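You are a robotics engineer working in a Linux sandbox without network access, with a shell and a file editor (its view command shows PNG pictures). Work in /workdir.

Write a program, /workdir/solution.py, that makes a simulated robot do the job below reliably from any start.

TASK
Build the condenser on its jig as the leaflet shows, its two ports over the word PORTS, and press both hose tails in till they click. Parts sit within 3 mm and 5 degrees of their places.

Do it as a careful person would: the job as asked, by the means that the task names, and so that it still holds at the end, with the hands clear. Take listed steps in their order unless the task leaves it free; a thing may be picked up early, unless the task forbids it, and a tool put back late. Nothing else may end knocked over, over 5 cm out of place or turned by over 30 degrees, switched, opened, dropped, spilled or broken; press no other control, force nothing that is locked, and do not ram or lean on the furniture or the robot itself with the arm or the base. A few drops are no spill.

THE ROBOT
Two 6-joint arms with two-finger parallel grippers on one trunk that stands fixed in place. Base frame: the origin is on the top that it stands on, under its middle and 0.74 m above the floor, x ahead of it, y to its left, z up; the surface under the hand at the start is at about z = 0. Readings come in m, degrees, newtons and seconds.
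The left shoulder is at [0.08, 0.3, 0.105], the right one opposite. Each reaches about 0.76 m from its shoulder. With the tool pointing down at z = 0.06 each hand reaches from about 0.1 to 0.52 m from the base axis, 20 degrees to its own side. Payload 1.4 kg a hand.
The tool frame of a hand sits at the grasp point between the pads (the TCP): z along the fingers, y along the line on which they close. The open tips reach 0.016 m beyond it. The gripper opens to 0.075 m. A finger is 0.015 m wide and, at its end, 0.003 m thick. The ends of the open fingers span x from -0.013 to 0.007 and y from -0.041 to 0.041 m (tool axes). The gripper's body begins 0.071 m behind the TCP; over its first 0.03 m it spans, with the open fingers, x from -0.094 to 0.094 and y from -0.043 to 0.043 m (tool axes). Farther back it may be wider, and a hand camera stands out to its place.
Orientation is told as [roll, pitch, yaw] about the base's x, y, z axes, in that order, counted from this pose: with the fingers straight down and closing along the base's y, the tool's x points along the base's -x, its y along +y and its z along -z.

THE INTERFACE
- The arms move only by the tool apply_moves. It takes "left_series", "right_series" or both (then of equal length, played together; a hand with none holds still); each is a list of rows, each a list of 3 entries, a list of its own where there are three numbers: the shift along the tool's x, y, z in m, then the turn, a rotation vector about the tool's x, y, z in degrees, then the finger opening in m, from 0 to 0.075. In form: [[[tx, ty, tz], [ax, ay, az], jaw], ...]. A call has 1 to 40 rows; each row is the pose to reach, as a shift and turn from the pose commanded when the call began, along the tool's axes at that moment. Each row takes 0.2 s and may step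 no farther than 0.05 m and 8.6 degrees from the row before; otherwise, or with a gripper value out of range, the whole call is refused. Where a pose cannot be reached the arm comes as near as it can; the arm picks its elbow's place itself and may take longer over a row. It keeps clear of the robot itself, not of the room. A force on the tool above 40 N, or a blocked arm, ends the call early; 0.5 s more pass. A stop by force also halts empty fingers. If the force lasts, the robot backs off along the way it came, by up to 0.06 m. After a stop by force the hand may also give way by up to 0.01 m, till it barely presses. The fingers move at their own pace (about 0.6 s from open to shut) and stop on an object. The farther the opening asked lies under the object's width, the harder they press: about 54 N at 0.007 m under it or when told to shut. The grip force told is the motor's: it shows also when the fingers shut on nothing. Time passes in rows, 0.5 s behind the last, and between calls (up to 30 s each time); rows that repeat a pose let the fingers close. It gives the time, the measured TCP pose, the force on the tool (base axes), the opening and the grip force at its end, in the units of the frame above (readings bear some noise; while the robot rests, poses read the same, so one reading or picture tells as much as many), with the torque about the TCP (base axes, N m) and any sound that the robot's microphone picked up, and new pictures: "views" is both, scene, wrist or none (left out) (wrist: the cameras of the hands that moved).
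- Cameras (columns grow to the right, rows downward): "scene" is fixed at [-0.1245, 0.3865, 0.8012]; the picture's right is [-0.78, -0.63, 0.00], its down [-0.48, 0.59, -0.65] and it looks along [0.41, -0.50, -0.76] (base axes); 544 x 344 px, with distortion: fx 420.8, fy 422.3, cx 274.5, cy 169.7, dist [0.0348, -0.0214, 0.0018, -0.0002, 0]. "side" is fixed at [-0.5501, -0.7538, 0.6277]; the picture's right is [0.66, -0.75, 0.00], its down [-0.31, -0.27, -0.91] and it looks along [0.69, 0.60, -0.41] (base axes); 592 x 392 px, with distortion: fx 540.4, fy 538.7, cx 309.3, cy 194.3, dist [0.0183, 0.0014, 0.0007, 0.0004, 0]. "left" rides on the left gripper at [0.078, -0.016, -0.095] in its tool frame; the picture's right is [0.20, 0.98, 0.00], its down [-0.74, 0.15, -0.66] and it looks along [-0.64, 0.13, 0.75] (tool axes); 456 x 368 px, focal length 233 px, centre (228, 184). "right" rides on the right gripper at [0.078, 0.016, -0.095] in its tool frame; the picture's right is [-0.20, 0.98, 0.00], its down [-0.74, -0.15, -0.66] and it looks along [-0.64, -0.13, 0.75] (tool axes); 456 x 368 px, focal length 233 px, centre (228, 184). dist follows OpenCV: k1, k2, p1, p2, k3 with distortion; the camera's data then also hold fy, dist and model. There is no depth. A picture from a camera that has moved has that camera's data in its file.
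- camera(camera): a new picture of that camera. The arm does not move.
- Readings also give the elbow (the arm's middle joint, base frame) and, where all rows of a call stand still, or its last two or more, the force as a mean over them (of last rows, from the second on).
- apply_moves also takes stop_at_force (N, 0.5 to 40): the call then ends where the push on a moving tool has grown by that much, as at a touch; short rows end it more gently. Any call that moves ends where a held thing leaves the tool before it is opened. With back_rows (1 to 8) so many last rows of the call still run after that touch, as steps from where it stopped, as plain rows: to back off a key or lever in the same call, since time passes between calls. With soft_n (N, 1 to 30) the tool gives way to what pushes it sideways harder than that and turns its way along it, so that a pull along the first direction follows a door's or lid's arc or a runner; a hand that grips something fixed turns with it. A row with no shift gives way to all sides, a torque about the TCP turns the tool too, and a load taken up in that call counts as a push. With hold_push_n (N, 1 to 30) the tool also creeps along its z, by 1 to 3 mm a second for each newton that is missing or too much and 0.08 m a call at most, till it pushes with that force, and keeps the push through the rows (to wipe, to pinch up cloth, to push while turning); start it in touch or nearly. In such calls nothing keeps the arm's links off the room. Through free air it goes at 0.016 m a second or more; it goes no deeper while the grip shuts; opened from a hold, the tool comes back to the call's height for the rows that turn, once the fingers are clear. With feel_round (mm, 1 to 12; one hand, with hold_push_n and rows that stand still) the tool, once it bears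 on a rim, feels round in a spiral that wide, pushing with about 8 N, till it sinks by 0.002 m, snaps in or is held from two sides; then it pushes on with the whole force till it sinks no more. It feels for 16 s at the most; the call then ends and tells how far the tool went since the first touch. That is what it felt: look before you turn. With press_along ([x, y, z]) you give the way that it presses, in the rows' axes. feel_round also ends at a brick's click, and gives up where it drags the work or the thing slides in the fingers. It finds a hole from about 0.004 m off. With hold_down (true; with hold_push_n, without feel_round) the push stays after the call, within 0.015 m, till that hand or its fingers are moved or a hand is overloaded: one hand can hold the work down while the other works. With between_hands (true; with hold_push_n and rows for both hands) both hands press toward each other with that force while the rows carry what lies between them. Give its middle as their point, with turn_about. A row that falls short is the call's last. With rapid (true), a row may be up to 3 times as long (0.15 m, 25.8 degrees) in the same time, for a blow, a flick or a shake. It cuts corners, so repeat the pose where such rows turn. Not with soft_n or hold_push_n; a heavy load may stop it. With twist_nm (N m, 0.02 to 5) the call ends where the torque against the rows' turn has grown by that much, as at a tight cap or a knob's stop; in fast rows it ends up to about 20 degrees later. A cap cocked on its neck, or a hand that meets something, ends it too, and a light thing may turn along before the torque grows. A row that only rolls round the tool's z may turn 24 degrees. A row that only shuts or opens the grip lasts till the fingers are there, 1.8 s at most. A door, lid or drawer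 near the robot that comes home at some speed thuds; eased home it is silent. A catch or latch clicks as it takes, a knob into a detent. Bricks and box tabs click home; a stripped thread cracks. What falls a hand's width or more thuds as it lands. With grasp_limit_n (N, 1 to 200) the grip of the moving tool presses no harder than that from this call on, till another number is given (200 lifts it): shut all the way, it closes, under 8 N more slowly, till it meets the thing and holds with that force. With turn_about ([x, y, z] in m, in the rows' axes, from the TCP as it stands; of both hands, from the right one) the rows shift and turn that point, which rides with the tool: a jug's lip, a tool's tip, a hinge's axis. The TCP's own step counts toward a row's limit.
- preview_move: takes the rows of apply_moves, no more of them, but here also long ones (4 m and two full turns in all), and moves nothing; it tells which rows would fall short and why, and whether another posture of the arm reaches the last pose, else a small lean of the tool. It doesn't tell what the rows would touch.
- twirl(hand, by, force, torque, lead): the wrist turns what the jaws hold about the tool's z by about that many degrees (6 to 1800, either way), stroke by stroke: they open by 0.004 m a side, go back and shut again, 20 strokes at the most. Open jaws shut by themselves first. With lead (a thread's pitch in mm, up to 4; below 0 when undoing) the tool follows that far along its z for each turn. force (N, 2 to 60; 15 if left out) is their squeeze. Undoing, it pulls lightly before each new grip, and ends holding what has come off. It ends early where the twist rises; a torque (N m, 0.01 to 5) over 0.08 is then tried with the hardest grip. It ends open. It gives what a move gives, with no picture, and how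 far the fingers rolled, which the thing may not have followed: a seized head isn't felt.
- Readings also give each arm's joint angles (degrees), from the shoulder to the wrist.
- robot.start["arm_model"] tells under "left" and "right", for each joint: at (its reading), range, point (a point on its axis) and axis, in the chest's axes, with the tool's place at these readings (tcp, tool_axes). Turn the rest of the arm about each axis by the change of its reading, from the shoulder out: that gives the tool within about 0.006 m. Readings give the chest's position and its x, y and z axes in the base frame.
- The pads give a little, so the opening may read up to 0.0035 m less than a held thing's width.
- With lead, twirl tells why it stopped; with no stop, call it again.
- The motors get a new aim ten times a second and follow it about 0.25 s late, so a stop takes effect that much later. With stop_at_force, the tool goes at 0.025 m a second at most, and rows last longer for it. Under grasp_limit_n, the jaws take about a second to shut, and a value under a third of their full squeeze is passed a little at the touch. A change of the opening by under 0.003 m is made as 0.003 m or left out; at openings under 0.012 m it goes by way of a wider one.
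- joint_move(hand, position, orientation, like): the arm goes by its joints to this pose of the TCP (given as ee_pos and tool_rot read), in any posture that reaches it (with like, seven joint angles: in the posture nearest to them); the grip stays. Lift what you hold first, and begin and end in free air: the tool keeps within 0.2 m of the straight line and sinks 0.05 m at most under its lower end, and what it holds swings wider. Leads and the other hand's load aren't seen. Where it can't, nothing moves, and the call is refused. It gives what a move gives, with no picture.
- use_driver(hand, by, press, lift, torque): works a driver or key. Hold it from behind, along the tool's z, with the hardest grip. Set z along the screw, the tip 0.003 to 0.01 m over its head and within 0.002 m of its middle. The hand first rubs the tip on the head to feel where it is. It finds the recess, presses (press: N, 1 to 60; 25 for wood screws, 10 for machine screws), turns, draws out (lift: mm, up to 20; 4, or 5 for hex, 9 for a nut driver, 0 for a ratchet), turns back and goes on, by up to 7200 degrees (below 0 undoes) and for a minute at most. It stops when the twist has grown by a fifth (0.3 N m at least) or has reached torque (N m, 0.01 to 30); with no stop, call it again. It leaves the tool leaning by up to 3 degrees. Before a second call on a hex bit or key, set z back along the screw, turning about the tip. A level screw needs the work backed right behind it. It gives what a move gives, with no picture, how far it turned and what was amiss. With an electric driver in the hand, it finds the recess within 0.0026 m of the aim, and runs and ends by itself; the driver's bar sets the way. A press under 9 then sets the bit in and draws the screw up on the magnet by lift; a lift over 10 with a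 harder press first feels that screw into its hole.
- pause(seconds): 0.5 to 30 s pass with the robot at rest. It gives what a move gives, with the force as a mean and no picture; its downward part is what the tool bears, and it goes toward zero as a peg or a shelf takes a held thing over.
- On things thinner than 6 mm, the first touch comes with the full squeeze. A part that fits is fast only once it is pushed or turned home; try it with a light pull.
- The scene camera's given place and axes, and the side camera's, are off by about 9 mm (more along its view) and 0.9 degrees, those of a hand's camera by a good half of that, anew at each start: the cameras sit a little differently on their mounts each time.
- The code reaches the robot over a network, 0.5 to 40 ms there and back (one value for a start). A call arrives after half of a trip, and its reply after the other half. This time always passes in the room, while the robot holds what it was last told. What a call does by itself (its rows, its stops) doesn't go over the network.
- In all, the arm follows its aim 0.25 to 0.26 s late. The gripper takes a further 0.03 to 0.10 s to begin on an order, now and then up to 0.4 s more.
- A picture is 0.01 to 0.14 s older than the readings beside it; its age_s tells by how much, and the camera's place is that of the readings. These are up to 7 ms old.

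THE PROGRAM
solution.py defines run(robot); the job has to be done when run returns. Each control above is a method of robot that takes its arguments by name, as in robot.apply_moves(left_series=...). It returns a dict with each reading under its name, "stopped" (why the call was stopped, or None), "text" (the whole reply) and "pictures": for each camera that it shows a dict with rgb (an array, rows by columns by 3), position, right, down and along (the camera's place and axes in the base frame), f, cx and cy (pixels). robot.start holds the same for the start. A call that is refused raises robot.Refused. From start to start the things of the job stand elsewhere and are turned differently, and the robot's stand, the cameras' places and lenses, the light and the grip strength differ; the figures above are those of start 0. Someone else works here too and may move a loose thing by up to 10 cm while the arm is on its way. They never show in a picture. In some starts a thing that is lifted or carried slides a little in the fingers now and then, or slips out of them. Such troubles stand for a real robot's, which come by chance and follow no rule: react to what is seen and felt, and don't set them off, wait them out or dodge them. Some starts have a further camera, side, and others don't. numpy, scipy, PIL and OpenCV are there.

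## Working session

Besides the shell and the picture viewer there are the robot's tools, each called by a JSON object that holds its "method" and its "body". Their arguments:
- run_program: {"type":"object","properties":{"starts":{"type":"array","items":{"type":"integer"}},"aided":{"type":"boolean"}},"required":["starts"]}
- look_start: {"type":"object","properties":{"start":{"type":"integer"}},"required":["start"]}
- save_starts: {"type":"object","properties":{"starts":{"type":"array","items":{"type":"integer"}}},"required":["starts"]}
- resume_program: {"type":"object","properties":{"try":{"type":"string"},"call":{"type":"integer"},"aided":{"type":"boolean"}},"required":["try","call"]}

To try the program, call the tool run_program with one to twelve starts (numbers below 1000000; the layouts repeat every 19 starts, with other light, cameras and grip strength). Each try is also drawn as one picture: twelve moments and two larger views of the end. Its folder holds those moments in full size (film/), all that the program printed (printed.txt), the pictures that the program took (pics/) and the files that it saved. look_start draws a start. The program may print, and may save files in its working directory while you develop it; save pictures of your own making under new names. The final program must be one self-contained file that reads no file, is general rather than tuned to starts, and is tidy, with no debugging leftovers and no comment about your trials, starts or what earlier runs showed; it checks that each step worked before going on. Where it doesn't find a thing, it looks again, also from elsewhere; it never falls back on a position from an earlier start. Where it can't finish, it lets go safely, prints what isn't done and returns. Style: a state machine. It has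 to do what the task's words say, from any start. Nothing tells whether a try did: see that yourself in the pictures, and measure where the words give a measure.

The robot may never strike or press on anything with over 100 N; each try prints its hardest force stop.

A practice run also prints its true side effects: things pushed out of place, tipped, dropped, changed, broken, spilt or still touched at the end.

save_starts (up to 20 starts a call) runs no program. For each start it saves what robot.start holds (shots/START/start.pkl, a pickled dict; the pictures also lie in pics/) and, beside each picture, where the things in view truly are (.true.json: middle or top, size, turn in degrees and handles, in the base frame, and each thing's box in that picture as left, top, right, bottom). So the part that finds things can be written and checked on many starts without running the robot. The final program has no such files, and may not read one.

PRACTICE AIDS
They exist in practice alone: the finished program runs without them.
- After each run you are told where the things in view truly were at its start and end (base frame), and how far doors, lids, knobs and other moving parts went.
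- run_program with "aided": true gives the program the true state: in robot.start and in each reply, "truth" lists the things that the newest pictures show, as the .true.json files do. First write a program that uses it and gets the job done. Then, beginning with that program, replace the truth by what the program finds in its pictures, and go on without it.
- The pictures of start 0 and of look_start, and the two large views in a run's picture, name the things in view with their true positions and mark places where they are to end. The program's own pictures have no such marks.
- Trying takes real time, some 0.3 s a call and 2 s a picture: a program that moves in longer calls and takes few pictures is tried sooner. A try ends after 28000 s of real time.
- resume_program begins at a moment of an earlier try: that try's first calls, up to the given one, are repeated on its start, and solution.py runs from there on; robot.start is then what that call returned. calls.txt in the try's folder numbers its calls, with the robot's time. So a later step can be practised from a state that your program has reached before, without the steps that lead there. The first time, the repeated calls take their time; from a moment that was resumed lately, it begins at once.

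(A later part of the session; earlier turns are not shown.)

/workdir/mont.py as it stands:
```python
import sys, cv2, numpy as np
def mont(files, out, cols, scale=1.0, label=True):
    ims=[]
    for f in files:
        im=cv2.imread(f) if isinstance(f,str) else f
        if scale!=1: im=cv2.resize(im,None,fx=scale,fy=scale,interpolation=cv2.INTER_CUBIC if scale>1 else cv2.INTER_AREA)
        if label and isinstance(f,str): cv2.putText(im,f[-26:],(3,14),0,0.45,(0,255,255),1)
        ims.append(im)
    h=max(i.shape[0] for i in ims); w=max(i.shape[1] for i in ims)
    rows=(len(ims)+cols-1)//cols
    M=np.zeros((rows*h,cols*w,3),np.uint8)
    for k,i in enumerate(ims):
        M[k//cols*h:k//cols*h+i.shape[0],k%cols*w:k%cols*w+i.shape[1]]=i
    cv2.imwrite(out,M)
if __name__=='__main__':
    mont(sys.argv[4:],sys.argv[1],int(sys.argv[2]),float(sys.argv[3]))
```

```bash
cd /workdir && cat dev.py sfm.py ba.py fitm.py solution.py; cat lay.py; python3 lay.py | head -80
```

```text
from kin import *
import pickle
class Arm:
    def __init__(s,robot,h):
        s.r=robot; s.h=h; s.K=Kin(robot.start,h)
        s.p,s.R=s.read(robot.start); s.jaw=0.075; s.q=s.K.q0.copy(); s.log=[]
    def read(s,o): return np.array(o[s.h+'_ee_pos']),rot(*o[s.h+'_tool_rot'])
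    def go(s,p,R,jaw=None,step=0.03,hold=0,quiet=False,**kw):
        p=np.array(p,float)
        jaw=s.jaw if jaw is None else jaw
        d=s.R.T@(p-s.p); w=logm(s.R.T@R)
        n=int(max(1,np.ceil(np.linalg.norm(d)/step),np.ceil(np.degrees(np.linalg.norm(w))/7)))
        q=s.q
        for k in range(1,n+1):
            q,e=s.K.ik(s.p+s.R@d*k/n,s.R@expm(w*k/n),q)
            if e>1e-4 or s.K.margin(q)<0.5:
                print('UNREACH',s.h,p,k,n,np.degrees(q)); return None
        rows=[[(d*k/n).tolist(),np.degrees(w*k/n).tolist(),jaw] for k in range(1,n+1)]
        rows+=[rows[-1]]*hold
        o=s.r.apply_moves(**{s.h+'_series':rows},**kw)
        s.p,s.R,s.jaw,s.q=p,R,jaw,q
        pm,Rm=s.read(o); qm,_=s.K.ik(pm,Rm,q)
        s.o=o
        if not quiet: print(s.h,'t',o['time_s'],'err',np.round((pm-s.p)*1000,1),'dq',np.round(np.degrees(qm-q),2),'F',o[s.h+'_force'],np.round(np.degrees(qm)),o[s.h+'_grip_width'],o['stopped'])
        if 'out of reach' in o['text']: print(o['text'])
        return o
    def pic(s):
        o=s.r.camera(camera=s.h); print('   pic',o.get('taken'))
        return o
    def cam_pose(s,c,R):
        return np.array(c)-R@np.array([0.078,0.016*(1 if s.h=='right' else -1),-0.095]),R
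def aim(az,tilt,roll=0):
    """tool pointing to azimuth az, tilted from straight down; roll about tool z"""
    return Ro.from_euler('ZY',[az,-tilt],degrees=True).as_matrix()@D@expm([0,0,np.radians(roll)])
class Rec:
    def __init__(s,robot): s.items=[]; s.start={k:v for k,v in robot.start.items()}
    def add(s,arm,o,pic=None,tag=''):
        s.items.append(dict(h=arm.h,qc=arm.q.copy(),o={k:v for k,v in o.items() if k!='pictures'},pic=pic,tag=tag))
    def save(s): pickle.dump(dict(start=s.start,items=s.items),open('rec.pkl','wb'))
def look_pose(A,target,cam,row=100):
    """tool pose that puts the camera at cam with target on the given picture row"""
    d=np.array(target,float)-cam; az=np.degrees(np.arctan2(d[1],d[0])); el=np.degrees(np.arctan2(np.hypot(d[0],d[1]),-d[2]))
    return A.cam_pose(cam,aim(az,el-41+np.degrees(np.arctan((184-row)/232.6))))
import pickle,cv2,sys,time
from kin import *
from scipy.optimize import least_squares
from scipy.sparse import lil_matrix
d=pickle.load(open(sys.argv[1],'rb'))
it=[i for i in d['items'] if i['tag']=='cal']
K={h:Kin(d['start'],h) for h in ('left','right')}
F=232.6
def campose(p): 
    u,_,v=np.linalg.svd(np.c_[p['right'],p['down'],p['along']]); return np.array(p['position']),u@v
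for h in K:
    rel=[]
    for i in it:
        if i['h']!=h: continue
        c,Rc=campose(i['pic']); o=i['o']; R=rot(*o[h+'_tool_rot']); p=np.array(o[h+'_ee_pos'])
        q=np.radians(np.array(o[h+'_joint angles'])[J]); pf,Rf=K[h].fk(q)
        rel.append(np.r_[R.T@(c-p)*1000,np.degrees(logm(R.T@Rc)),(pf-p)*1000,np.degrees(logm(Rf@R.T)),Rf.T@(c-pf)*1000])
    rel=np.array(rel); print(h,rel.mean(0),'\n',rel.std(0))
# finger mask by variance
mask={}
for h in K:
    st=np.array([cv2.cvtColor(i['pic']['rgb'],cv2.COLOR_RGB2GRAY) for i in it if i['h']==h]).astype(float)
    st/=st.mean((1,2),keepdims=True)
    m=(np.percentile(st,70,axis=0)<0.75).astype(np.uint8)
    m=cv2.dilate(cv2.morphologyEx(m,cv2.MORPH_CLOSE,np.ones((25,25),np.uint8)),np.ones((11,11),np.uint8))
    mask[h]=(1-m)*255
cv2.imwrite('v/m.png',np.c_[mask['left'],mask['right']])
sift=cv2.SIFT_create(contrastThreshold=0.015,enable_precise_upscale=True)
fe=[]
for i in it:
    g=cv2.cvtColor(i['pic']['rgb'],cv2.COLOR_RGB2GRAY)
    k,de=sift.detectAndCompute(g,mask[i['h']])
    de=np.sqrt(de/de.sum(1,keepdims=True))
    fe.append((np.array([a.pt for a in k]),de))
print([len(f[0]) for f in fe])
bf=cv2.BFMatcher()
pairs=[]
Km=np.array([[F,0,227.5],[0,F,183.5],[0,0,1]])
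for a in range(len(it)):
    for b in range(a):
        m=bf.knnMatch(fe[a][1],fe[b][1],k=2)
        m=np.array([(x.queryIdx,x.trainIdx) for x,y in m if x.distance<0.75*y.distance])
        if len(m)<15: continue
        E,inl=cv2.findEssentialMat(fe[a][0][m[:,0]],fe[b][0][m[:,1]],Km,cv2.USAC_MAGSAC,0.999,1.0)
        if inl is None or inl.sum()<15: continue
        pairs.append((a,b,m[inl.ravel()>0]))
print(len(pairs),sum(len(p[2]) for p in pairs))
pickle.dump((fe,pairs),open(sys.argv[1]+'.m','wb'))
import pickle,cv2,sys,time
from kin import *
import scipy.sparse as sp
from scipy.sparse.csgraph import connected_components
d=pickle.load(open(sys.argv[1],'rb'))
it=[i for i in d['items'] if i['tag']=='cal']
fe,pairs=pickle.load(open(sys.argv[1]+'.m','rb'))
F=232.6
def campose(p): 
    u,_,v=np.linalg.svd(np.c_[p['right'],p['down'],p['along']]); return np.array(p['position']),u@v
C0=np.array([campose(i['pic'])[0] for i in it]);R0=np.array([campose(i['pic'])[1] for i in it])
off=np.r_[0,np.cumsum([len(f[0]) for f in fe])]
uv=np.concatenate([f[0] for f in fe]); img=np.repeat(np.arange(len(it)),np.diff(off))
e=np.concatenate([np.c_[off[a]+m[:,0],off[b]+m[:,1]] for a,b,m in pairs])
n,lab=connected_components(sp.coo_matrix((np.ones(len(e)),(e[:,0],e[:,1])),shape=(len(uv),)*2),directed=False)
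cnt=np.bincount(lab); ni=np.bincount(np.unique(lab*1000+img)//1000)
good=(cnt>=4)&(ni>=0.85*cnt)
sel=good[lab]; uv=uv[sel];img=img[sel];_,pid=np.unique(lab[sel],return_inverse=True)
print('pts',pid.max()+1,'obs',len(uv))
intr=np.array([F,227.5,183.5,0.]*2); cam=np.array([i['h']=='right' for i in it]).astype(int)
def tri(C,R):
    r=np.einsum('nij,nj->ni',R[img],np.c_[(uv-[227.5,183.5])/F,np.ones(len(uv))]); r/=np.linalg.norm(r,axis=1)[:,None]
    M=np.eye(3)-r[:,:,None]*r[:,None]
    A=np.zeros((pid.max()+1,3,3));b=np.zeros((pid.max()+1,3)); np.add.at(A,pid,M);np.add.at(b,pid,np.einsum('nij,nj->ni',M,C[img]))
    return np.linalg.solve(A+1e-9*np.eye(3),b[...,None])[...,0]
C,R=C0.copy(),R0.copy();X=tri(C,R)
N=len(it);P=len(X)
for k,s in enumerate([20,10,5,3,2,1.5,1,1,.7,.7,.5,.5,.5,.5,.5,.5,.5,.5,.5,.5]):
    if k in(3,6,9): X=tri(C,R)
    I=intr.reshape(2,4)[cam[img]]
    Y=np.einsum('nji,nj->ni',R[img],X[pid]-C[img]); ok=Y[:,2]>0.03; z=np.where(ok,Y[:,2],1)
    xn=Y[:,:2]/z[:,None]; r2=(xn**2).sum(1,keepdims=True)
    r=I[:,:1]*xn*(1+I[:,3:]*r2)+I[:,1:3]-uv; rr=np.linalg.norm(r,axis=1)
    w=np.sqrt(ok/(1+(rr/s)**2))/s
    Jp=np.zeros((len(uv),2,3));Jp[:,0,0]=Jp[:,1,1]=F/z;Jp[:,:,2]=-F*xn/z[:,None]
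    JX=np.einsum('nij,nkj->nik',Jp,R[img]); V=X[pid]-C[img]
    Jc=np.concatenate([-JX,np.cross(JX,V[:,None]),(xn*(1+I[:,3:]*r2))[...,None],np.tile(np.eye(2),(len(uv),1,1)),(F*xn*r2)[...,None]],2)
    if k<10: Jc[:,:,6:]=0
    rows=np.arange(2*len(uv)).reshape(-1,2,1)
    cols=np.c_[img[:,None]*6+np.arange(6),6*N+cam[img][:,None]*4+np.arange(4)]
    A=sp.csr_matrix(((Jc*w[:,None,None]).ravel(),(np.broadcast_to(rows,Jc.shape).ravel(),np.broadcast_to(cols[:,None],Jc.shape).ravel())),shape=(2*len(uv),6*N+8))
    B=sp.csr_matrix(((JX*w[:,None,None]).ravel(),(np.broadcast_to(rows,JX.shape).ravel(),np.broadcast_to((pid[:,None]*3+np.arange(3))[:,None],JX.shape).ravel())),shape=(2*len(uv),3*P))
    Hx=np.zeros((P,3,3));np.add.at(Hx,pid,np.einsum('nij,nik->njk',JX,JX)*(w**2)[:,None,None]);Hx+=np.eye(3)*10
    Hi=sp.block_diag(list(np.linalg.inv(Hx)),format='csr'); rv=(r*w[:,None]).ravel()
    W=A.T@B; S=(A.T@A-W@Hi@W.T).toarray(); g=A.T@rv-W@(Hi@(B.T@rv))
    pw=np.r_[np.tile([1/0.01**2]*3+[1/0.06**2]*3,N),[0.01,0.01,0.01,1]*2]
    cur=np.r_[np.c_[C-C0,[logm(a@b.T) for a,b in zip(R,R0)]].ravel(),np.zeros(8)]
    dx=-np.linalg.solve(S+np.diag(pw),g+pw*cur)
    X-= (Hi@(B.T@rv+W.T@dx)).reshape(-1,3)
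    intr+=dx[6*N:]
    dd=dx[:6*N].reshape(-1,6);C+=dd[:,:3];R=np.array([expm(a)@b for a,b in zip(dd[:,3:],R)])
print(k,np.median(rr),(rr<1).mean(),intr)
cov=np.linalg.inv(S+np.diag(pw))
for i in range(0,N,3):
    print(it[i]['h'],((img==i)&(rr<1)).sum(),np.round((C[i]-C0[i])*1000,1),np.round(np.degrees(logm(R[i]@R0[i].T)),2),np.round(np.degrees(logm(R0[i].T@R[i])),2),np.round(np.degrees(it[i]['qc'])))
pickle.dump(dict(C=C,R=R,C0=C0,R0=R0,X=X,S=S,n=np.bincount(img,rr<1,N)),open(sys.argv[1]+'.ba','wb'))
import pickle,cv2,sys,time
from kin import *
from scipy.optimize import least_squares
d=pickle.load(open(sys.argv[1],'rb'))
it=[i for i in d['items'] if i['tag']=='cal']
b=pickle.load(open(sys.argv[1]+'.ba','rb'))
N=len(it); S=b['S'][:6*N,:6*N]; cov=np.linalg.inv(S+1e-3*np.eye(6*N))
for h in ('right','left'):
    K=Kin(d['start'],h)
    idx=[k for k in range(N) if it[k]['h']==h and b['n'][k]>30]
    q0=np.array([np.radians(np.array(it[k]['o'][h+'_joint angles'])[J]) for k in idx])
    Tm=[(K.fk(q)[1].T@(b['C0'][k]-K.fk(q)[0]),K.fk(q)[1].T@b['R0'][k]) for q,k in zip(q0,idx)]
    tm=np.mean([t[0] for t in Tm],0); Rm=Ro.from_matrix([t[1] for t in Tm]).mean().as_matrix()
    Q=np.array([K.ik(b['C0'][k]-b['R0'][k]@Rm.T@tm,b['R0'][k]@Rm.T,q)[0] for q,k in zip(q0,idx)])
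    dirn=np.array([np.sign(it[k]['qc']-it[k-1]['qc']) for k in idx])
    def grav(q):
        p,R,P,A=K.fk(q,True)
        m=[(0.5*(P[1]+P[2]),1.1,1),(0.5*(P[2]+P[3]),0.7,2),(P[4],0.45,3),(P[5],0.4,4),(p-R[:,2]*0.09+R[:,0]*0.005,0.65,5)]
        return np.array([sum(np.dot(np.cross(c-P[j],[0,0,-9.81*w]),A[j]) for c,w,l in m if l>=j) for j in range(6)])
    G=np.array([grav(q) for q in Q])
    Ls=[np.linalg.cholesky(np.linalg.inv(np.linalg.inv(S[6*k:6*k+6,6*k:6*k+6])*4+np.diag([0.0003**2]*3+[0.0005**2]*3))).T for k in idx]
    def run(terms):
        def unpack(x):
            dq=np.zeros_like(Q)
            for n,t in enumerate(terms):
                dq+=x[13+6*n:19+6*n]*dict(o=1,g=G,d=dirn,s=np.tanh(G/0.05),l=Q-Q.mean(0),sn=np.sin(Q),cs=np.cos(Q))[t]
            return dq
        def res(x,raw=False):
            dq=unpack(x); out=[]
            Rb=expm(x[3:6])
            for n,k in enumerate(idx):
                p,R=K.fk(Q[n]+dq[n]); c=p+R@(tm+x[6:9]); Rc=R@expm(x[9:12])@Rm
                c=(Rb@(c-K.pt[0]))*(1+x[12])+K.pt[0]+x[:3]; Rc=Rb@Rc
                e=np.r_[c-b['C'][k],cv2.Rodrigues(Rc@b['R'][k].T)[0].ravel()]
                out.append(e if raw else Ls[n]@e)
            return np.array(out) if raw else np.r_[np.ravel(out),x/0.05]
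        r=least_squares(res,np.zeros(13+6*len(terms)),loss='soft_l1',f_scale=2)
        e=res(r.x,True)
        print(h,terms,'cost %.0f'%r.cost,'rms mm',np.round(e[:,:3].std(0)*1000,2),'deg',np.round(np.degrees(e[:,3:].std(0)),2))
        print('    base',np.round(r.x[:3]*1000,1),np.round(np.degrees(r.x[3:6]),2),'cam',np.round(r.x[6:9]*1000,1),np.round(np.degrees(r.x[9:12]),2),'sc',round(r.x[12],4))
        for n,t in enumerate(terms): print('    ',t,np.round(np.degrees(r.x[13+6*n:19+6*n]),2))
        return r,e
    for t in (['o'],['o','g'],['o','g','d'],['o','g','d','s'],['o','g','d','s','l']): r,e=run(t)
import sys; sys.path.insert(0,'/workdir')
from dev import *
def run(robot):
    L=Arm(robot,'left');R=Arm(robot,'right'); rec=Rec(robot)
    R.go([0.38,-0.3,0.24],rot(0,-30,0))
    L.go([0.38,0.3,0.24],rot(0,-30,0))
    L.go([0.33,0.3,0.3],aim(0,55))
    L.go([0.33,0.06,0.3],aim(-75,55))
    for jaw in (0.075,0.02):
      for az,tilt,roll in ((0,80,0),(0,80,90),(0,80,-90),(75,80,0)):
        R.go([0.40,-0.1,0.27] if az==0 else [0.34,-0.08,0.25],aim(az,tilt,roll),jaw=jaw,hold=3); o=L.pic(); rec.add(R,R.o,o['pictures']['left'],'view'); rec.add(L,L.o,None,'view')
    R.go([0.40,-0.1,0.27],aim(0,80,0),jaw=0.075)
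    L.go([0.33,0.3,0.3],aim(0,55))
    jig=np.array([0.355,-0.08,0.03])
    for jaw in (0.06,0.04,0.02,0.0,0.075):
        o=R.go([0.3,-0.3,0.17],aim(0,10),jaw=jaw,hold=5); rec.add(R,o,robot.camera(camera='right')['pictures']['right'],'jaw')
    for az,dist,h in ((0,0.06,0.2),(30,0.06,0.2),(60,0.06,0.2),(60,0.14,0.18),(20,0.14,0.17),(-10,0.14,0.17),(10,0.18,0.1),(10,0.02,0.18)):
        c=jig+[-dist*np.cos(np.radians(az)),-dist*np.sin(np.radians(az)),h]
        o=R.go(*look_pose(R,jig,c,90),hold=3)
        if o: rec.add(R,o,robot.camera(camera='right')['pictures']['right'],'cal')
    rec.save()
import json,glob,pickle
for s in range(19):
    things={}
    for f in glob.glob(f'shots/{s}/pics/*.true.json'):
        for t in json.load(open(f))['things']:
            things[(t['name'],tuple(t['centre']))]=t
    d=pickle.load(open(f'shots/{s}/start.pkl','rb'))
    print('==',s,d['left_ee_pos'],d['right_ee_pos'],d['chest position'],d['arm_model']['left']['point'][0],d['arm_model']['right']['point'][0], list(d['pictures']), [ (p['rgb'].shape[:2],p['f']) for p in d['pictures'].values()])
    for k,t in sorted(things.items()):
        if t['name']=='vapour tube' and s>1: continue
        print('   ',t['name'],t['centre'],t['size'],t['yaw'],t['tilt'])
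== 0 [0.3968, 0.2953, 0.1261] [0.397, -0.2961, 0.1244] [-0.0001, 0.0001, 0.1049] [0.06, 0.3, -0.0409] [0.06, -0.3, -0.0409] ['scene', 'right', 'left', 'side'] [((344, 544), 420.8), ((368, 456), 232.6), ((368, 456), 232.6), ((392, 592), 540.4)]
    brass hose tail [0.154, -0.169, 0.01] [0.019, 0.022, 0.047] 27.0 90
    brass hose tail [0.165, -0.301, 0.01] [0.019, 0.022, 0.047] -33.0 90
    copper cone [0.106, -0.096, 0.033] [0.054, 0.054, 0.066] 105.0 0
    drilled collar [0.098, 0.101, 0.016] [0.058, 0.058, 0.031] -172.0 0
    drilled collar [0.373, -0.068, 0.016] [0.058, 0.058, 0.031] 119.0 0
    leaflet [0.551, -0.027, 0.133] [0.42, 0.193, 0.265] -90.0 0
    peg board [0.342, 0.096, 0.021] [0.2, 0.06, 0.041] -77.0 0
    vapour tube [0.326, 0.166, 0.076] [0.016, 0.016, 0.12] -77.0 0
    vapour tube [0.337, 0.119, 0.076] [0.016, 0.016, 0.12] -77.0 0
    vapour tube [0.348, 0.072, 0.076] [0.016, 0.016, 0.12] -77.0 0
    vapour tube [0.359, 0.026, 0.076] [0.016, 0.016, 0.12] -77.0 0
    water jacket [0.286, -0.241, 0.053] [0.054, 0.106, 0.074] -86.0 90
== 1 [0.3972, 0.2954, 0.1223] [0.3932, -0.2956, 0.1257] [-0.0001, 0.0, 0.1049] [0.06, 0.3, -0.0409] [0.06, -0.3, -0.0409] ['scene', 'right', 'left', 'side'] [((344, 544), 445.7), ((368, 456), 232.6), ((368, 456), 232.6), ((392, 592), 540.4)]
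    brass hose tail [0.17, -0.34, 0.01] [0.019, 0.022, 0.047] -21.0 90
    brass hose tail [0.245, -0.168, 0.01] [0.019, 0.022, 0.047] 29.0 90
    copper cone [0.342, -0.245, 0.033] [0.054, 0.054, 0.066] -156.0 0
    drilled collar [0.472, 0.142, 0.016] [0.058, 0.058, 0.031] -154.0 0
    drilled collar [0.476, 0.252, 0.016] [0.058, 0.058, 0.031] -44.0 0
    leaflet [0.642, -0.052, 0.133] [0.42, 0.193, 0.265] -86.0 0
    peg board [0.284, 0.09, 0.021] [0.2, 0.06, 0.041] -98.0 0
    vapour tube [0.274, 0.019, 0.076] [0.016, 0.016, 0.12] -98.0 0
    vapour tube [0.281, 0.066, 0.076] [0.016, 0.016, 0.12] -98.0 0
    vapour tube [0.288, 0.114, 0.076] [0.016, 0.016, 0.12] -98.0 0
    vapour tube [0.294, 0.161, 0.076] [0.016, 0.016, 0.12] -98.0 0
    water jacket [0.446, -0.202, 0.053] [0.054, 0.106, 0.074] -90.0 90
== 2 [0.3981, 0.2958, 0.1235] [0.3981, -0.2963, 0.1285] [0.0001, 0.0001, 0.1048] [0.06, 0.3, -0.0409] [0.06, -0.3, -0.0409] ['scene', 'right', 'left', 'side'] [((344, 544), 457.2), ((368, 456), 232.6), ((368, 456), 232.6), ((392, 592), 540.4)]
    brass hose tail [0.267, -0.215, 0.01] [0.019, 0.022, 0.047] 17.0 90
    brass hose tail [0.344, -0.326, 0.01] [0.019, 0.022, 0.047] 9.0 90
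    copper cone [0.182, -0.237, 0.033] [0.054, 0.054, 0.066] -19.0 0
    drilled collar [0.211, 0.226, 0.016] [0.058, 0.058, 0.031] -50.0 0
    drilled collar [0.249, 0.025, 0.016] [0.058, 0.058, 0.031] -39.0 0
    leaflet [0.608, -0.094, 0.133] [0.42, 0.193, 0.265] -104.0 0
    peg board [0.388, 0.19, 0.021] [0.2, 0.06, 0.041] -75.0 0
    water jacket [0.361, -0.25, 0.053] [0.054, 0.106, 0.074] -82.0 90
== 3 [0.396, 0.2954, 0.1211] [0.3966, -0.2958, 0.1243] [-0.0001, 0.0, 0.105] [0.06, 0.3, -0.0409] [0.06, -0.3, -0.0409] ['scene', 'right', 'left', 'side'] [((344, 544), 457.2), ((368, 456), 232.6), ((368, 456), 232.6), ((392, 592), 499.6)]
    brass hose tail [0.227, -0.202, 0.01] [0.019, 0.022, 0.047] 31.0 90
    brass hose tail [0.317, -0.411, 0.01] [0.019, 0.022, 0.047] 12.0 90
    copper cone [0.579, -0.504, 0.033] [0.054, 0.054, 0.066] 34.0 0
    drilled collar [0.181, -0.091, 0.016] [0.058, 0.058, 0.031] -143.0 0
    drilled collar [0.327, 0.176, 0.016] [0.058, 0.058, 0.031] 79.0 0
    leaflet [0.649, -0.173, 0.133] [0.42, 0.193, 0.265] -85.0 0
    peg board [0.448, 0.069, 0.021] [0.2, 0.06, 0.041] -73.0 0
    water jacket [0.412, -0.306, 0.053] [0.054, 0.106, 0.074] -28.0 90
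== 4 [0.3043, 0.2959, 0.1234] [0.3975, -0.2955, 0.1251] [0.0001, -0.0, 0.105] [0.06, 0.3, -0.0409] [0.06, -0.3, -0.0409] ['scene', 'right', 'left', 'side'] [((344, 544), 377.5), ((368, 456), 232.6), ((368, 456), 232.6), ((392, 592), 540.4)]
    brass hose tail [0.179, -0.347, 0.01] [0.019, 0.022, 0.047] -1.0 90
    brass hose tail [0.262, -0.242, 0.01] [0.019, 0.022, 0.047] -8.0 90
    copper cone [0.32, -0.449, 0.033] [0.054, 0.054, 0.066] 140.0 0
    drilled collar [0.142, -0.192, 0.016] [0.058, 0.058, 0.031] 42.0 0
    drilled collar [0.456, -0.001, 0.016] [0.058, 0.058, 0.031] 42.0 0
    leaflet [0.647, -0.196, 0.133] [0.42, 0.193, 0.265] -88.0 0
    peg board [0.414, 0.186, 0.021] [0.2, 0.06, 0.041] -78.0 0
    water jacket [0.411, -0.234, 0.053] [0.054, 0.106, 0.074] -66.0 90
== 5 [0.3956, 0.2955, 0.1233] [0.398, -0.296, 0.126] [-0.0002, 0.0001, 0.1049] [0.06, 0.3, -0.0409] [0.06, -0.3, -0.0409] ['scene', 'right', 'left', 'side'] [((344, 544), 457.2), ((368, 456), 232.6), ((368, 456), 232.6), ((392, 592), 540.4)]
    brass hose tail [0.255, -0.21, 0.01] [0.019, 0.022, 0.047] 24.0 90
    brass hose tail [0.264, -0.277, 0.01] [0.019, 0.022, 0.047] 10.0 90
    copper cone [0.181, -0.066, 0.033] [0.054, 0.054, 0.066] 44.0 0
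    drilled collar [0.165, 0.037, 0.016] [0.058, 0.058, 0.031] 76.0 0
    drilled collar [0.274, 0.157, 0.016] [0.058, 0.058, 0.031] 137.0 0
    leaflet [0.637, -0.105, 0.133] [0.42, 0.193, 0.265] -85.0 0
    peg board [0.439, 0.128, 0.021] [0.2, 0.06, 0.041] -68.0 0
    water jacket [0.381, -0.29, 0.053] [0.054, 0.106, 0.074] -50.0 90
== 6 [0.3955, 0.2958, 0.1254] [0.3951, -0.2951, 0.1249] [0.0, 0.0, 0.1049] [0.06, 0.3, -0.0409] [0.06, -0.3, -0.0409] ['scene', 'right', 'left', 'side'] [((344, 544), 381.0), ((368, 456), 232.6), ((368, 456), 232.6), ((392, 592), 437.5)]
    brass hose tail [0.231, -0.31, 0.01] [0.019, 0.022, 0.047] 40.0 90
    brass hose tail [0.254, -0.404, 0.01] [0.019, 0.022, 0.047] -10.0 90
    copper cone [0.231, -0.232, 0.033] [0.054, 0.054, 0.066] 99.0 0
    drilled collar [0.216, 0.187, 0.016] [0.058, 0.058, 0.031] 76.0 0
    drilled collar [0.309, -0.01, 0.016] [0.058, 0.058, 0.031] 31.0 0
    leaflet [0.652, -0.165, 0.133] [0.42, 0.193, 0.265] -89.0 0
    peg board [0.459, 0.103, 0.021] [0.2, 0.06, 0.041] -119.0 0
    water jacket [0.348, -0.32, 0.053] [0.054, 0.106, 0.074] -39.0 90
== 7 [0.396, 0.2952, 0.1211] [0.3966, -0.2952, 0.1245] [0.0001, -0.0, 0.1052] [0.06, 0.3, -0.0409] [0.06, -0.3, -0.0409] ['scene', 'right', 'left', 'side'] [((344, 544), 408.7), ((368, 456), 232.6), ((368, 456), 232.6), ((392, 592), 540.4)]
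    brass hose tail [0.151, -0.245, 0.01] [0.019, 0.022, 0.047] -4.0 90
    brass hose tail [0.191, -0.194, 0.01] [0.019, 0.022, 0.047] 5.0 90
    copper cone [0.167, -0.072, 0.033] [0.054, 0.054, 0.066] 63.0 0
    drilled collar [0.245, 0.15, 0.016] [0.058, 0.058, 0.031] 115.0 0
    drilled collar [0.455, 0.289, 0.016] [0.058, 0.058, 0.031] -161.0 0
    leaflet [0.633, -0.237, 0.133] [0.42, 0.193, 0.265] -91.0 0
    peg board [0.463, 0.124, 0.021] [0.2, 0.06, 0.041] -89.0 0
    water jacket [0.432, -0.305, 0.053] [0.054, 0.106, 0.074] -45.0 90
```

View /workdir/start0/pics/000_scene.png

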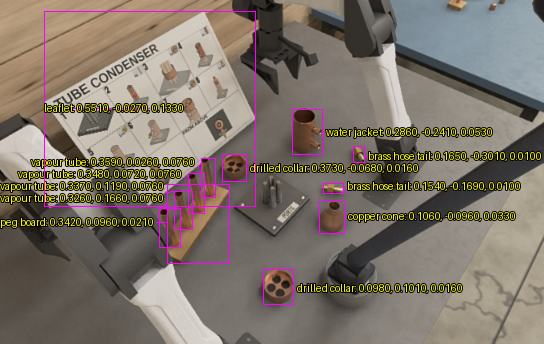

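```bash
cd /workdir && ls v runs/004_start0/pics runs/006_start1/pics; cat shots/0/*.true.json | head -100; ls shots/0 shots/0/*
```

```text
runs/004_start0/pics:
000_left.json
000_left.png
000_right.json
000_right.png
000_scene.json
000_scene.png
000_side.json
000_side.png
005_right.json
005_right.png
007_right.json
007_right.png
008_right.json
008_right.png
009_right.json
009_right.png
011_right.json
011_right.png
013_right.json
013_right.png
017_right.json
017_right.png
019_right.json
019_right.png
022_right.json
022_right.png
024_right.json
024_right.png
026_right.json
026_right.png
028_right.json
028_right.png
031_right.json
031_right.png
033_right.json
033_right.png
035_right.json
035_right.png
037_right.json
037_right.png
040_right.json
040_right.png
042_right.json
042_right.png
044_right.json
044_right.png
048_left.json
048_left.png
050_left.json
050_left.png
052_left.json
052_left.png

runs/006_start1/pics:
000_left.json
000_left.png
000_right.json
000_right.png
000_scene.json
000_scene.png
000_side.json
000_side.png
007_left.json
007_left.png
010_left.json
010_left.png
013_left.json
013_left.png
015_left.json
015_left.png
018_left.json
018_left.png
020_left.json
020_left.png
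023_left.json
023_left.png
025_left.json
025_left.png
031_right.json
031_right.png
033_right.json
033_right.png
035_right.json
035_right.png
038_right.json
038_right.png
040_right.json
040_right.png
043_right.json
043_right.png
045_right.json
045_right.png
047_right.json
047_right.png
050_right.json
050_right.png

v:
a.png
b.png
c.png
m.png
shots/0/start.pkl

shots/0:
pics
start.pkl

shots/0/pics:
000_left.json
000_left.png
000_left.true.json
000_right.json
000_right.png
000_right.true.json
000_scene.json
000_scene.png
000_scene.true.json
000_side.json
000_side.png
000_side.true.jsoncat: 'shots/0/*.true.json': No such file or directory
```

```bash
cd /workdir && python3 lay.py | tail -n +81 | grep -v "==" | awk '{printf "%s | ", $0; if ($1=="water") print ""}' | sed 's/   */ /g; s/\[0.019, 0.022, 0.047\]//g; s/\[0.054, 0.054, 0.066\]//g; s/\[0.058, 0.058, 0.031\]//g; s/\[0.42, 0.193, 0.265\]//; s/\[0.2, 0.06, 0.041\]//; s/\[0.054, 0.106, 0.074\]//; s/brass hose //g; s/copper //; s/drilled //g'; python3 mont.py v/a.png 4 1 runs/004_start0/pics/0{17,19,22,24,26,28,31,33,35,37,40,42}_right.png
```

```text
 tail [0.21, -0.351, 0.01]  26.0 90 | tail [0.243, -0.228, 0.01]  21.0 90 | cone [0.468, -0.143, 0.033]  -61.0 0 | collar [0.206, -0.091, 0.016]  -35.0 0 | collar [0.458, 0.003, 0.016]  167.0 0 | leaflet [0.647, -0.149, 0.133]  -88.0 0 | peg board [0.364, 0.156, 0.021]  -54.0 0 | water jacket [0.366, -0.284, 0.053]  -44.0 90 | 
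 tail [0.262, -0.248, 0.01]  17.0 90 | tail [0.264, -0.375, 0.01]  -1.0 90 | cone [0.432, -0.401, 0.033]  174.0 0 | collar [0.089, 0.102, 0.016]  -50.0 0 | collar [0.216, 0.089, 0.016]  -36.0 0 | leaflet [0.618, 0.023, 0.133]  -97.0 0 | peg board [0.445, 0.132, 0.021]  -94.0 0 | water jacket [0.352, -0.283, 0.053]  -42.0 90 | 
 tail [0.189, -0.175, 0.01]  -21.0 90 | tail [0.269, -0.349, 0.01]  18.0 90 | cone [0.397, -0.12, 0.033]  96.0 0 | collar [0.13, -0.086, 0.016]  73.0 0 | collar [0.325, 0.332, 0.016]  -6.0 0 | leaflet [0.58, 0.054, 0.133]  -81.0 0 | peg board [0.255, 0.142, 0.021]  -62.0 0 | water jacket [0.425, -0.242, 0.053]  -96.0 90 | 
 tail [0.191, -0.218, 0.01]  13.0 90 | tail [0.245, -0.148, 0.01]  36.0 90 | cone [0.293, -0.32, 0.033]  32.0 0 | collar [0.183, 0.237, 0.016]  117.0 0 | collar [0.454, 0.057, 0.016]  36.0 0 | leaflet [0.644, -0.03, 0.133]  -92.0 0 | peg board [0.316, 0.255, 0.021]  -112.0 0 | water jacket [0.359, -0.196, 0.053]  -46.0 90 | 
 tail [0.087, -0.076, 0.01]  21.0 90 | tail [0.28, -0.164, 0.01]  -6.0 90 | cone [0.298, -0.347, 0.033]  -98.0 0 | collar [0.167, 0.048, 0.016]  22.0 0 | collar [0.24, 0.298, 0.016]  0.0 0 | leaflet [0.599, -0.05, 0.133]  -90.0 0 | peg board [0.414, 0.107, 0.021]  -65.0 0 | water jacket [0.42, -0.235, 0.053]  -72.0 90 | 
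 tail [0.136, -0.21, 0.01]  22.0 90 | tail [0.329, -0.322, 0.01]  27.0 90 | cone [0.484, -0.271, 0.033]  45.0 0 | collar [0.155, 0.235, 0.016]  -166.0 0 | collar [0.465, 0.348, 0.016]  -62.0 0 | leaflet [0.542, 0.056, 0.133]  -93.0 0 | peg board [0.341, 0.187, 0.021]  -122.0 0 | water jacket [0.363, -0.202, 0.053]  -68.0 90 | 
 tail [0.156, -0.322, 0.01]  -41.0 90 | tail [0.289, -0.223, 0.01]  -10.0 90 | cone [0.178, -0.144, 0.033]  6.0 0 | collar [0.121, -0.042, 0.016]  95.0 0 | collar [0.274, 0.075, 0.016]  14.0 0 | leaflet [0.645, -0.097, 0.133]  -87.0 0 | peg board [0.437, 0.098, 0.021]  -56.0 0 | water jacket [0.432, -0.218, 0.053]  -43.0 90 | 
 tail [0.146, -0.371, 0.01]  -22.0 90 | tail [0.284, -0.309, 0.01]  -7.0 90 | cone [0.231, -0.246, 0.033]  -71.0 0 | collar [0.195, -0.121, 0.016]  -60.0 0 | collar [0.54, 0.053, 0.016]  105.0 0 | leaflet [0.608, -0.284, 0.133]  -106.0 0 | peg board [0.371, 0.069, 0.021]  -79.0 0 | water jacket [0.369, -0.299, 0.053]  -67.0 90 | 
 tail [0.198, -0.113, 0.01]  15.0 90 | tail [0.299, -0.137, 0.01]  2.0 90 | cone [0.348, -0.328, 0.033]  139.0 0 | collar [0.201, 0.01, 0.016]  -95.0 0 | collar [0.376, 0.225, 0.016]  51.0 0 | leaflet [0.657, -0.011, 0.133]  -91.0 0 | peg board [0.484, 0.147, 0.021]  -79.0 0 | water jacket [0.405, -0.195, 0.053]  -61.0 90 | 
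 tail [0.143, -0.218, 0.01]  16.0 90 | tail [0.248, -0.249, 0.01]  22.0 90 | cone [0.092, -0.03, 0.033]  169.0 0 | collar [0.209, 0.223, 0.016]  -180.0 0 | collar [0.214, 0.141, 0.016]  -177.0 0 | leaflet [0.586, -0.083, 0.133]  -92.0 0 | peg board [0.395, 0.207, 0.021]  -109.0 0 | water jacket [0.401, -0.177, 0.053]  -75.0 90 | 
 tail [0.251, -0.141, 0.01]  -10.0 90 | tail [0.266, -0.287, 0.01]  14.0 90 | cone [0.175, -0.061, 0.033]  -51.0 0 | collar [0.182, 0.374, 0.016]  -37.0 0 | collar [0.489, 0.204, 0.016]  -60.0 0 | leaflet [0.559, -0.081, 0.133]  -91.0 0 | peg board [0.362, 0.193, 0.021]  -84.0 0 | water jacket [0.351, -0.17, 0.053]  -45.0 90 | 
```

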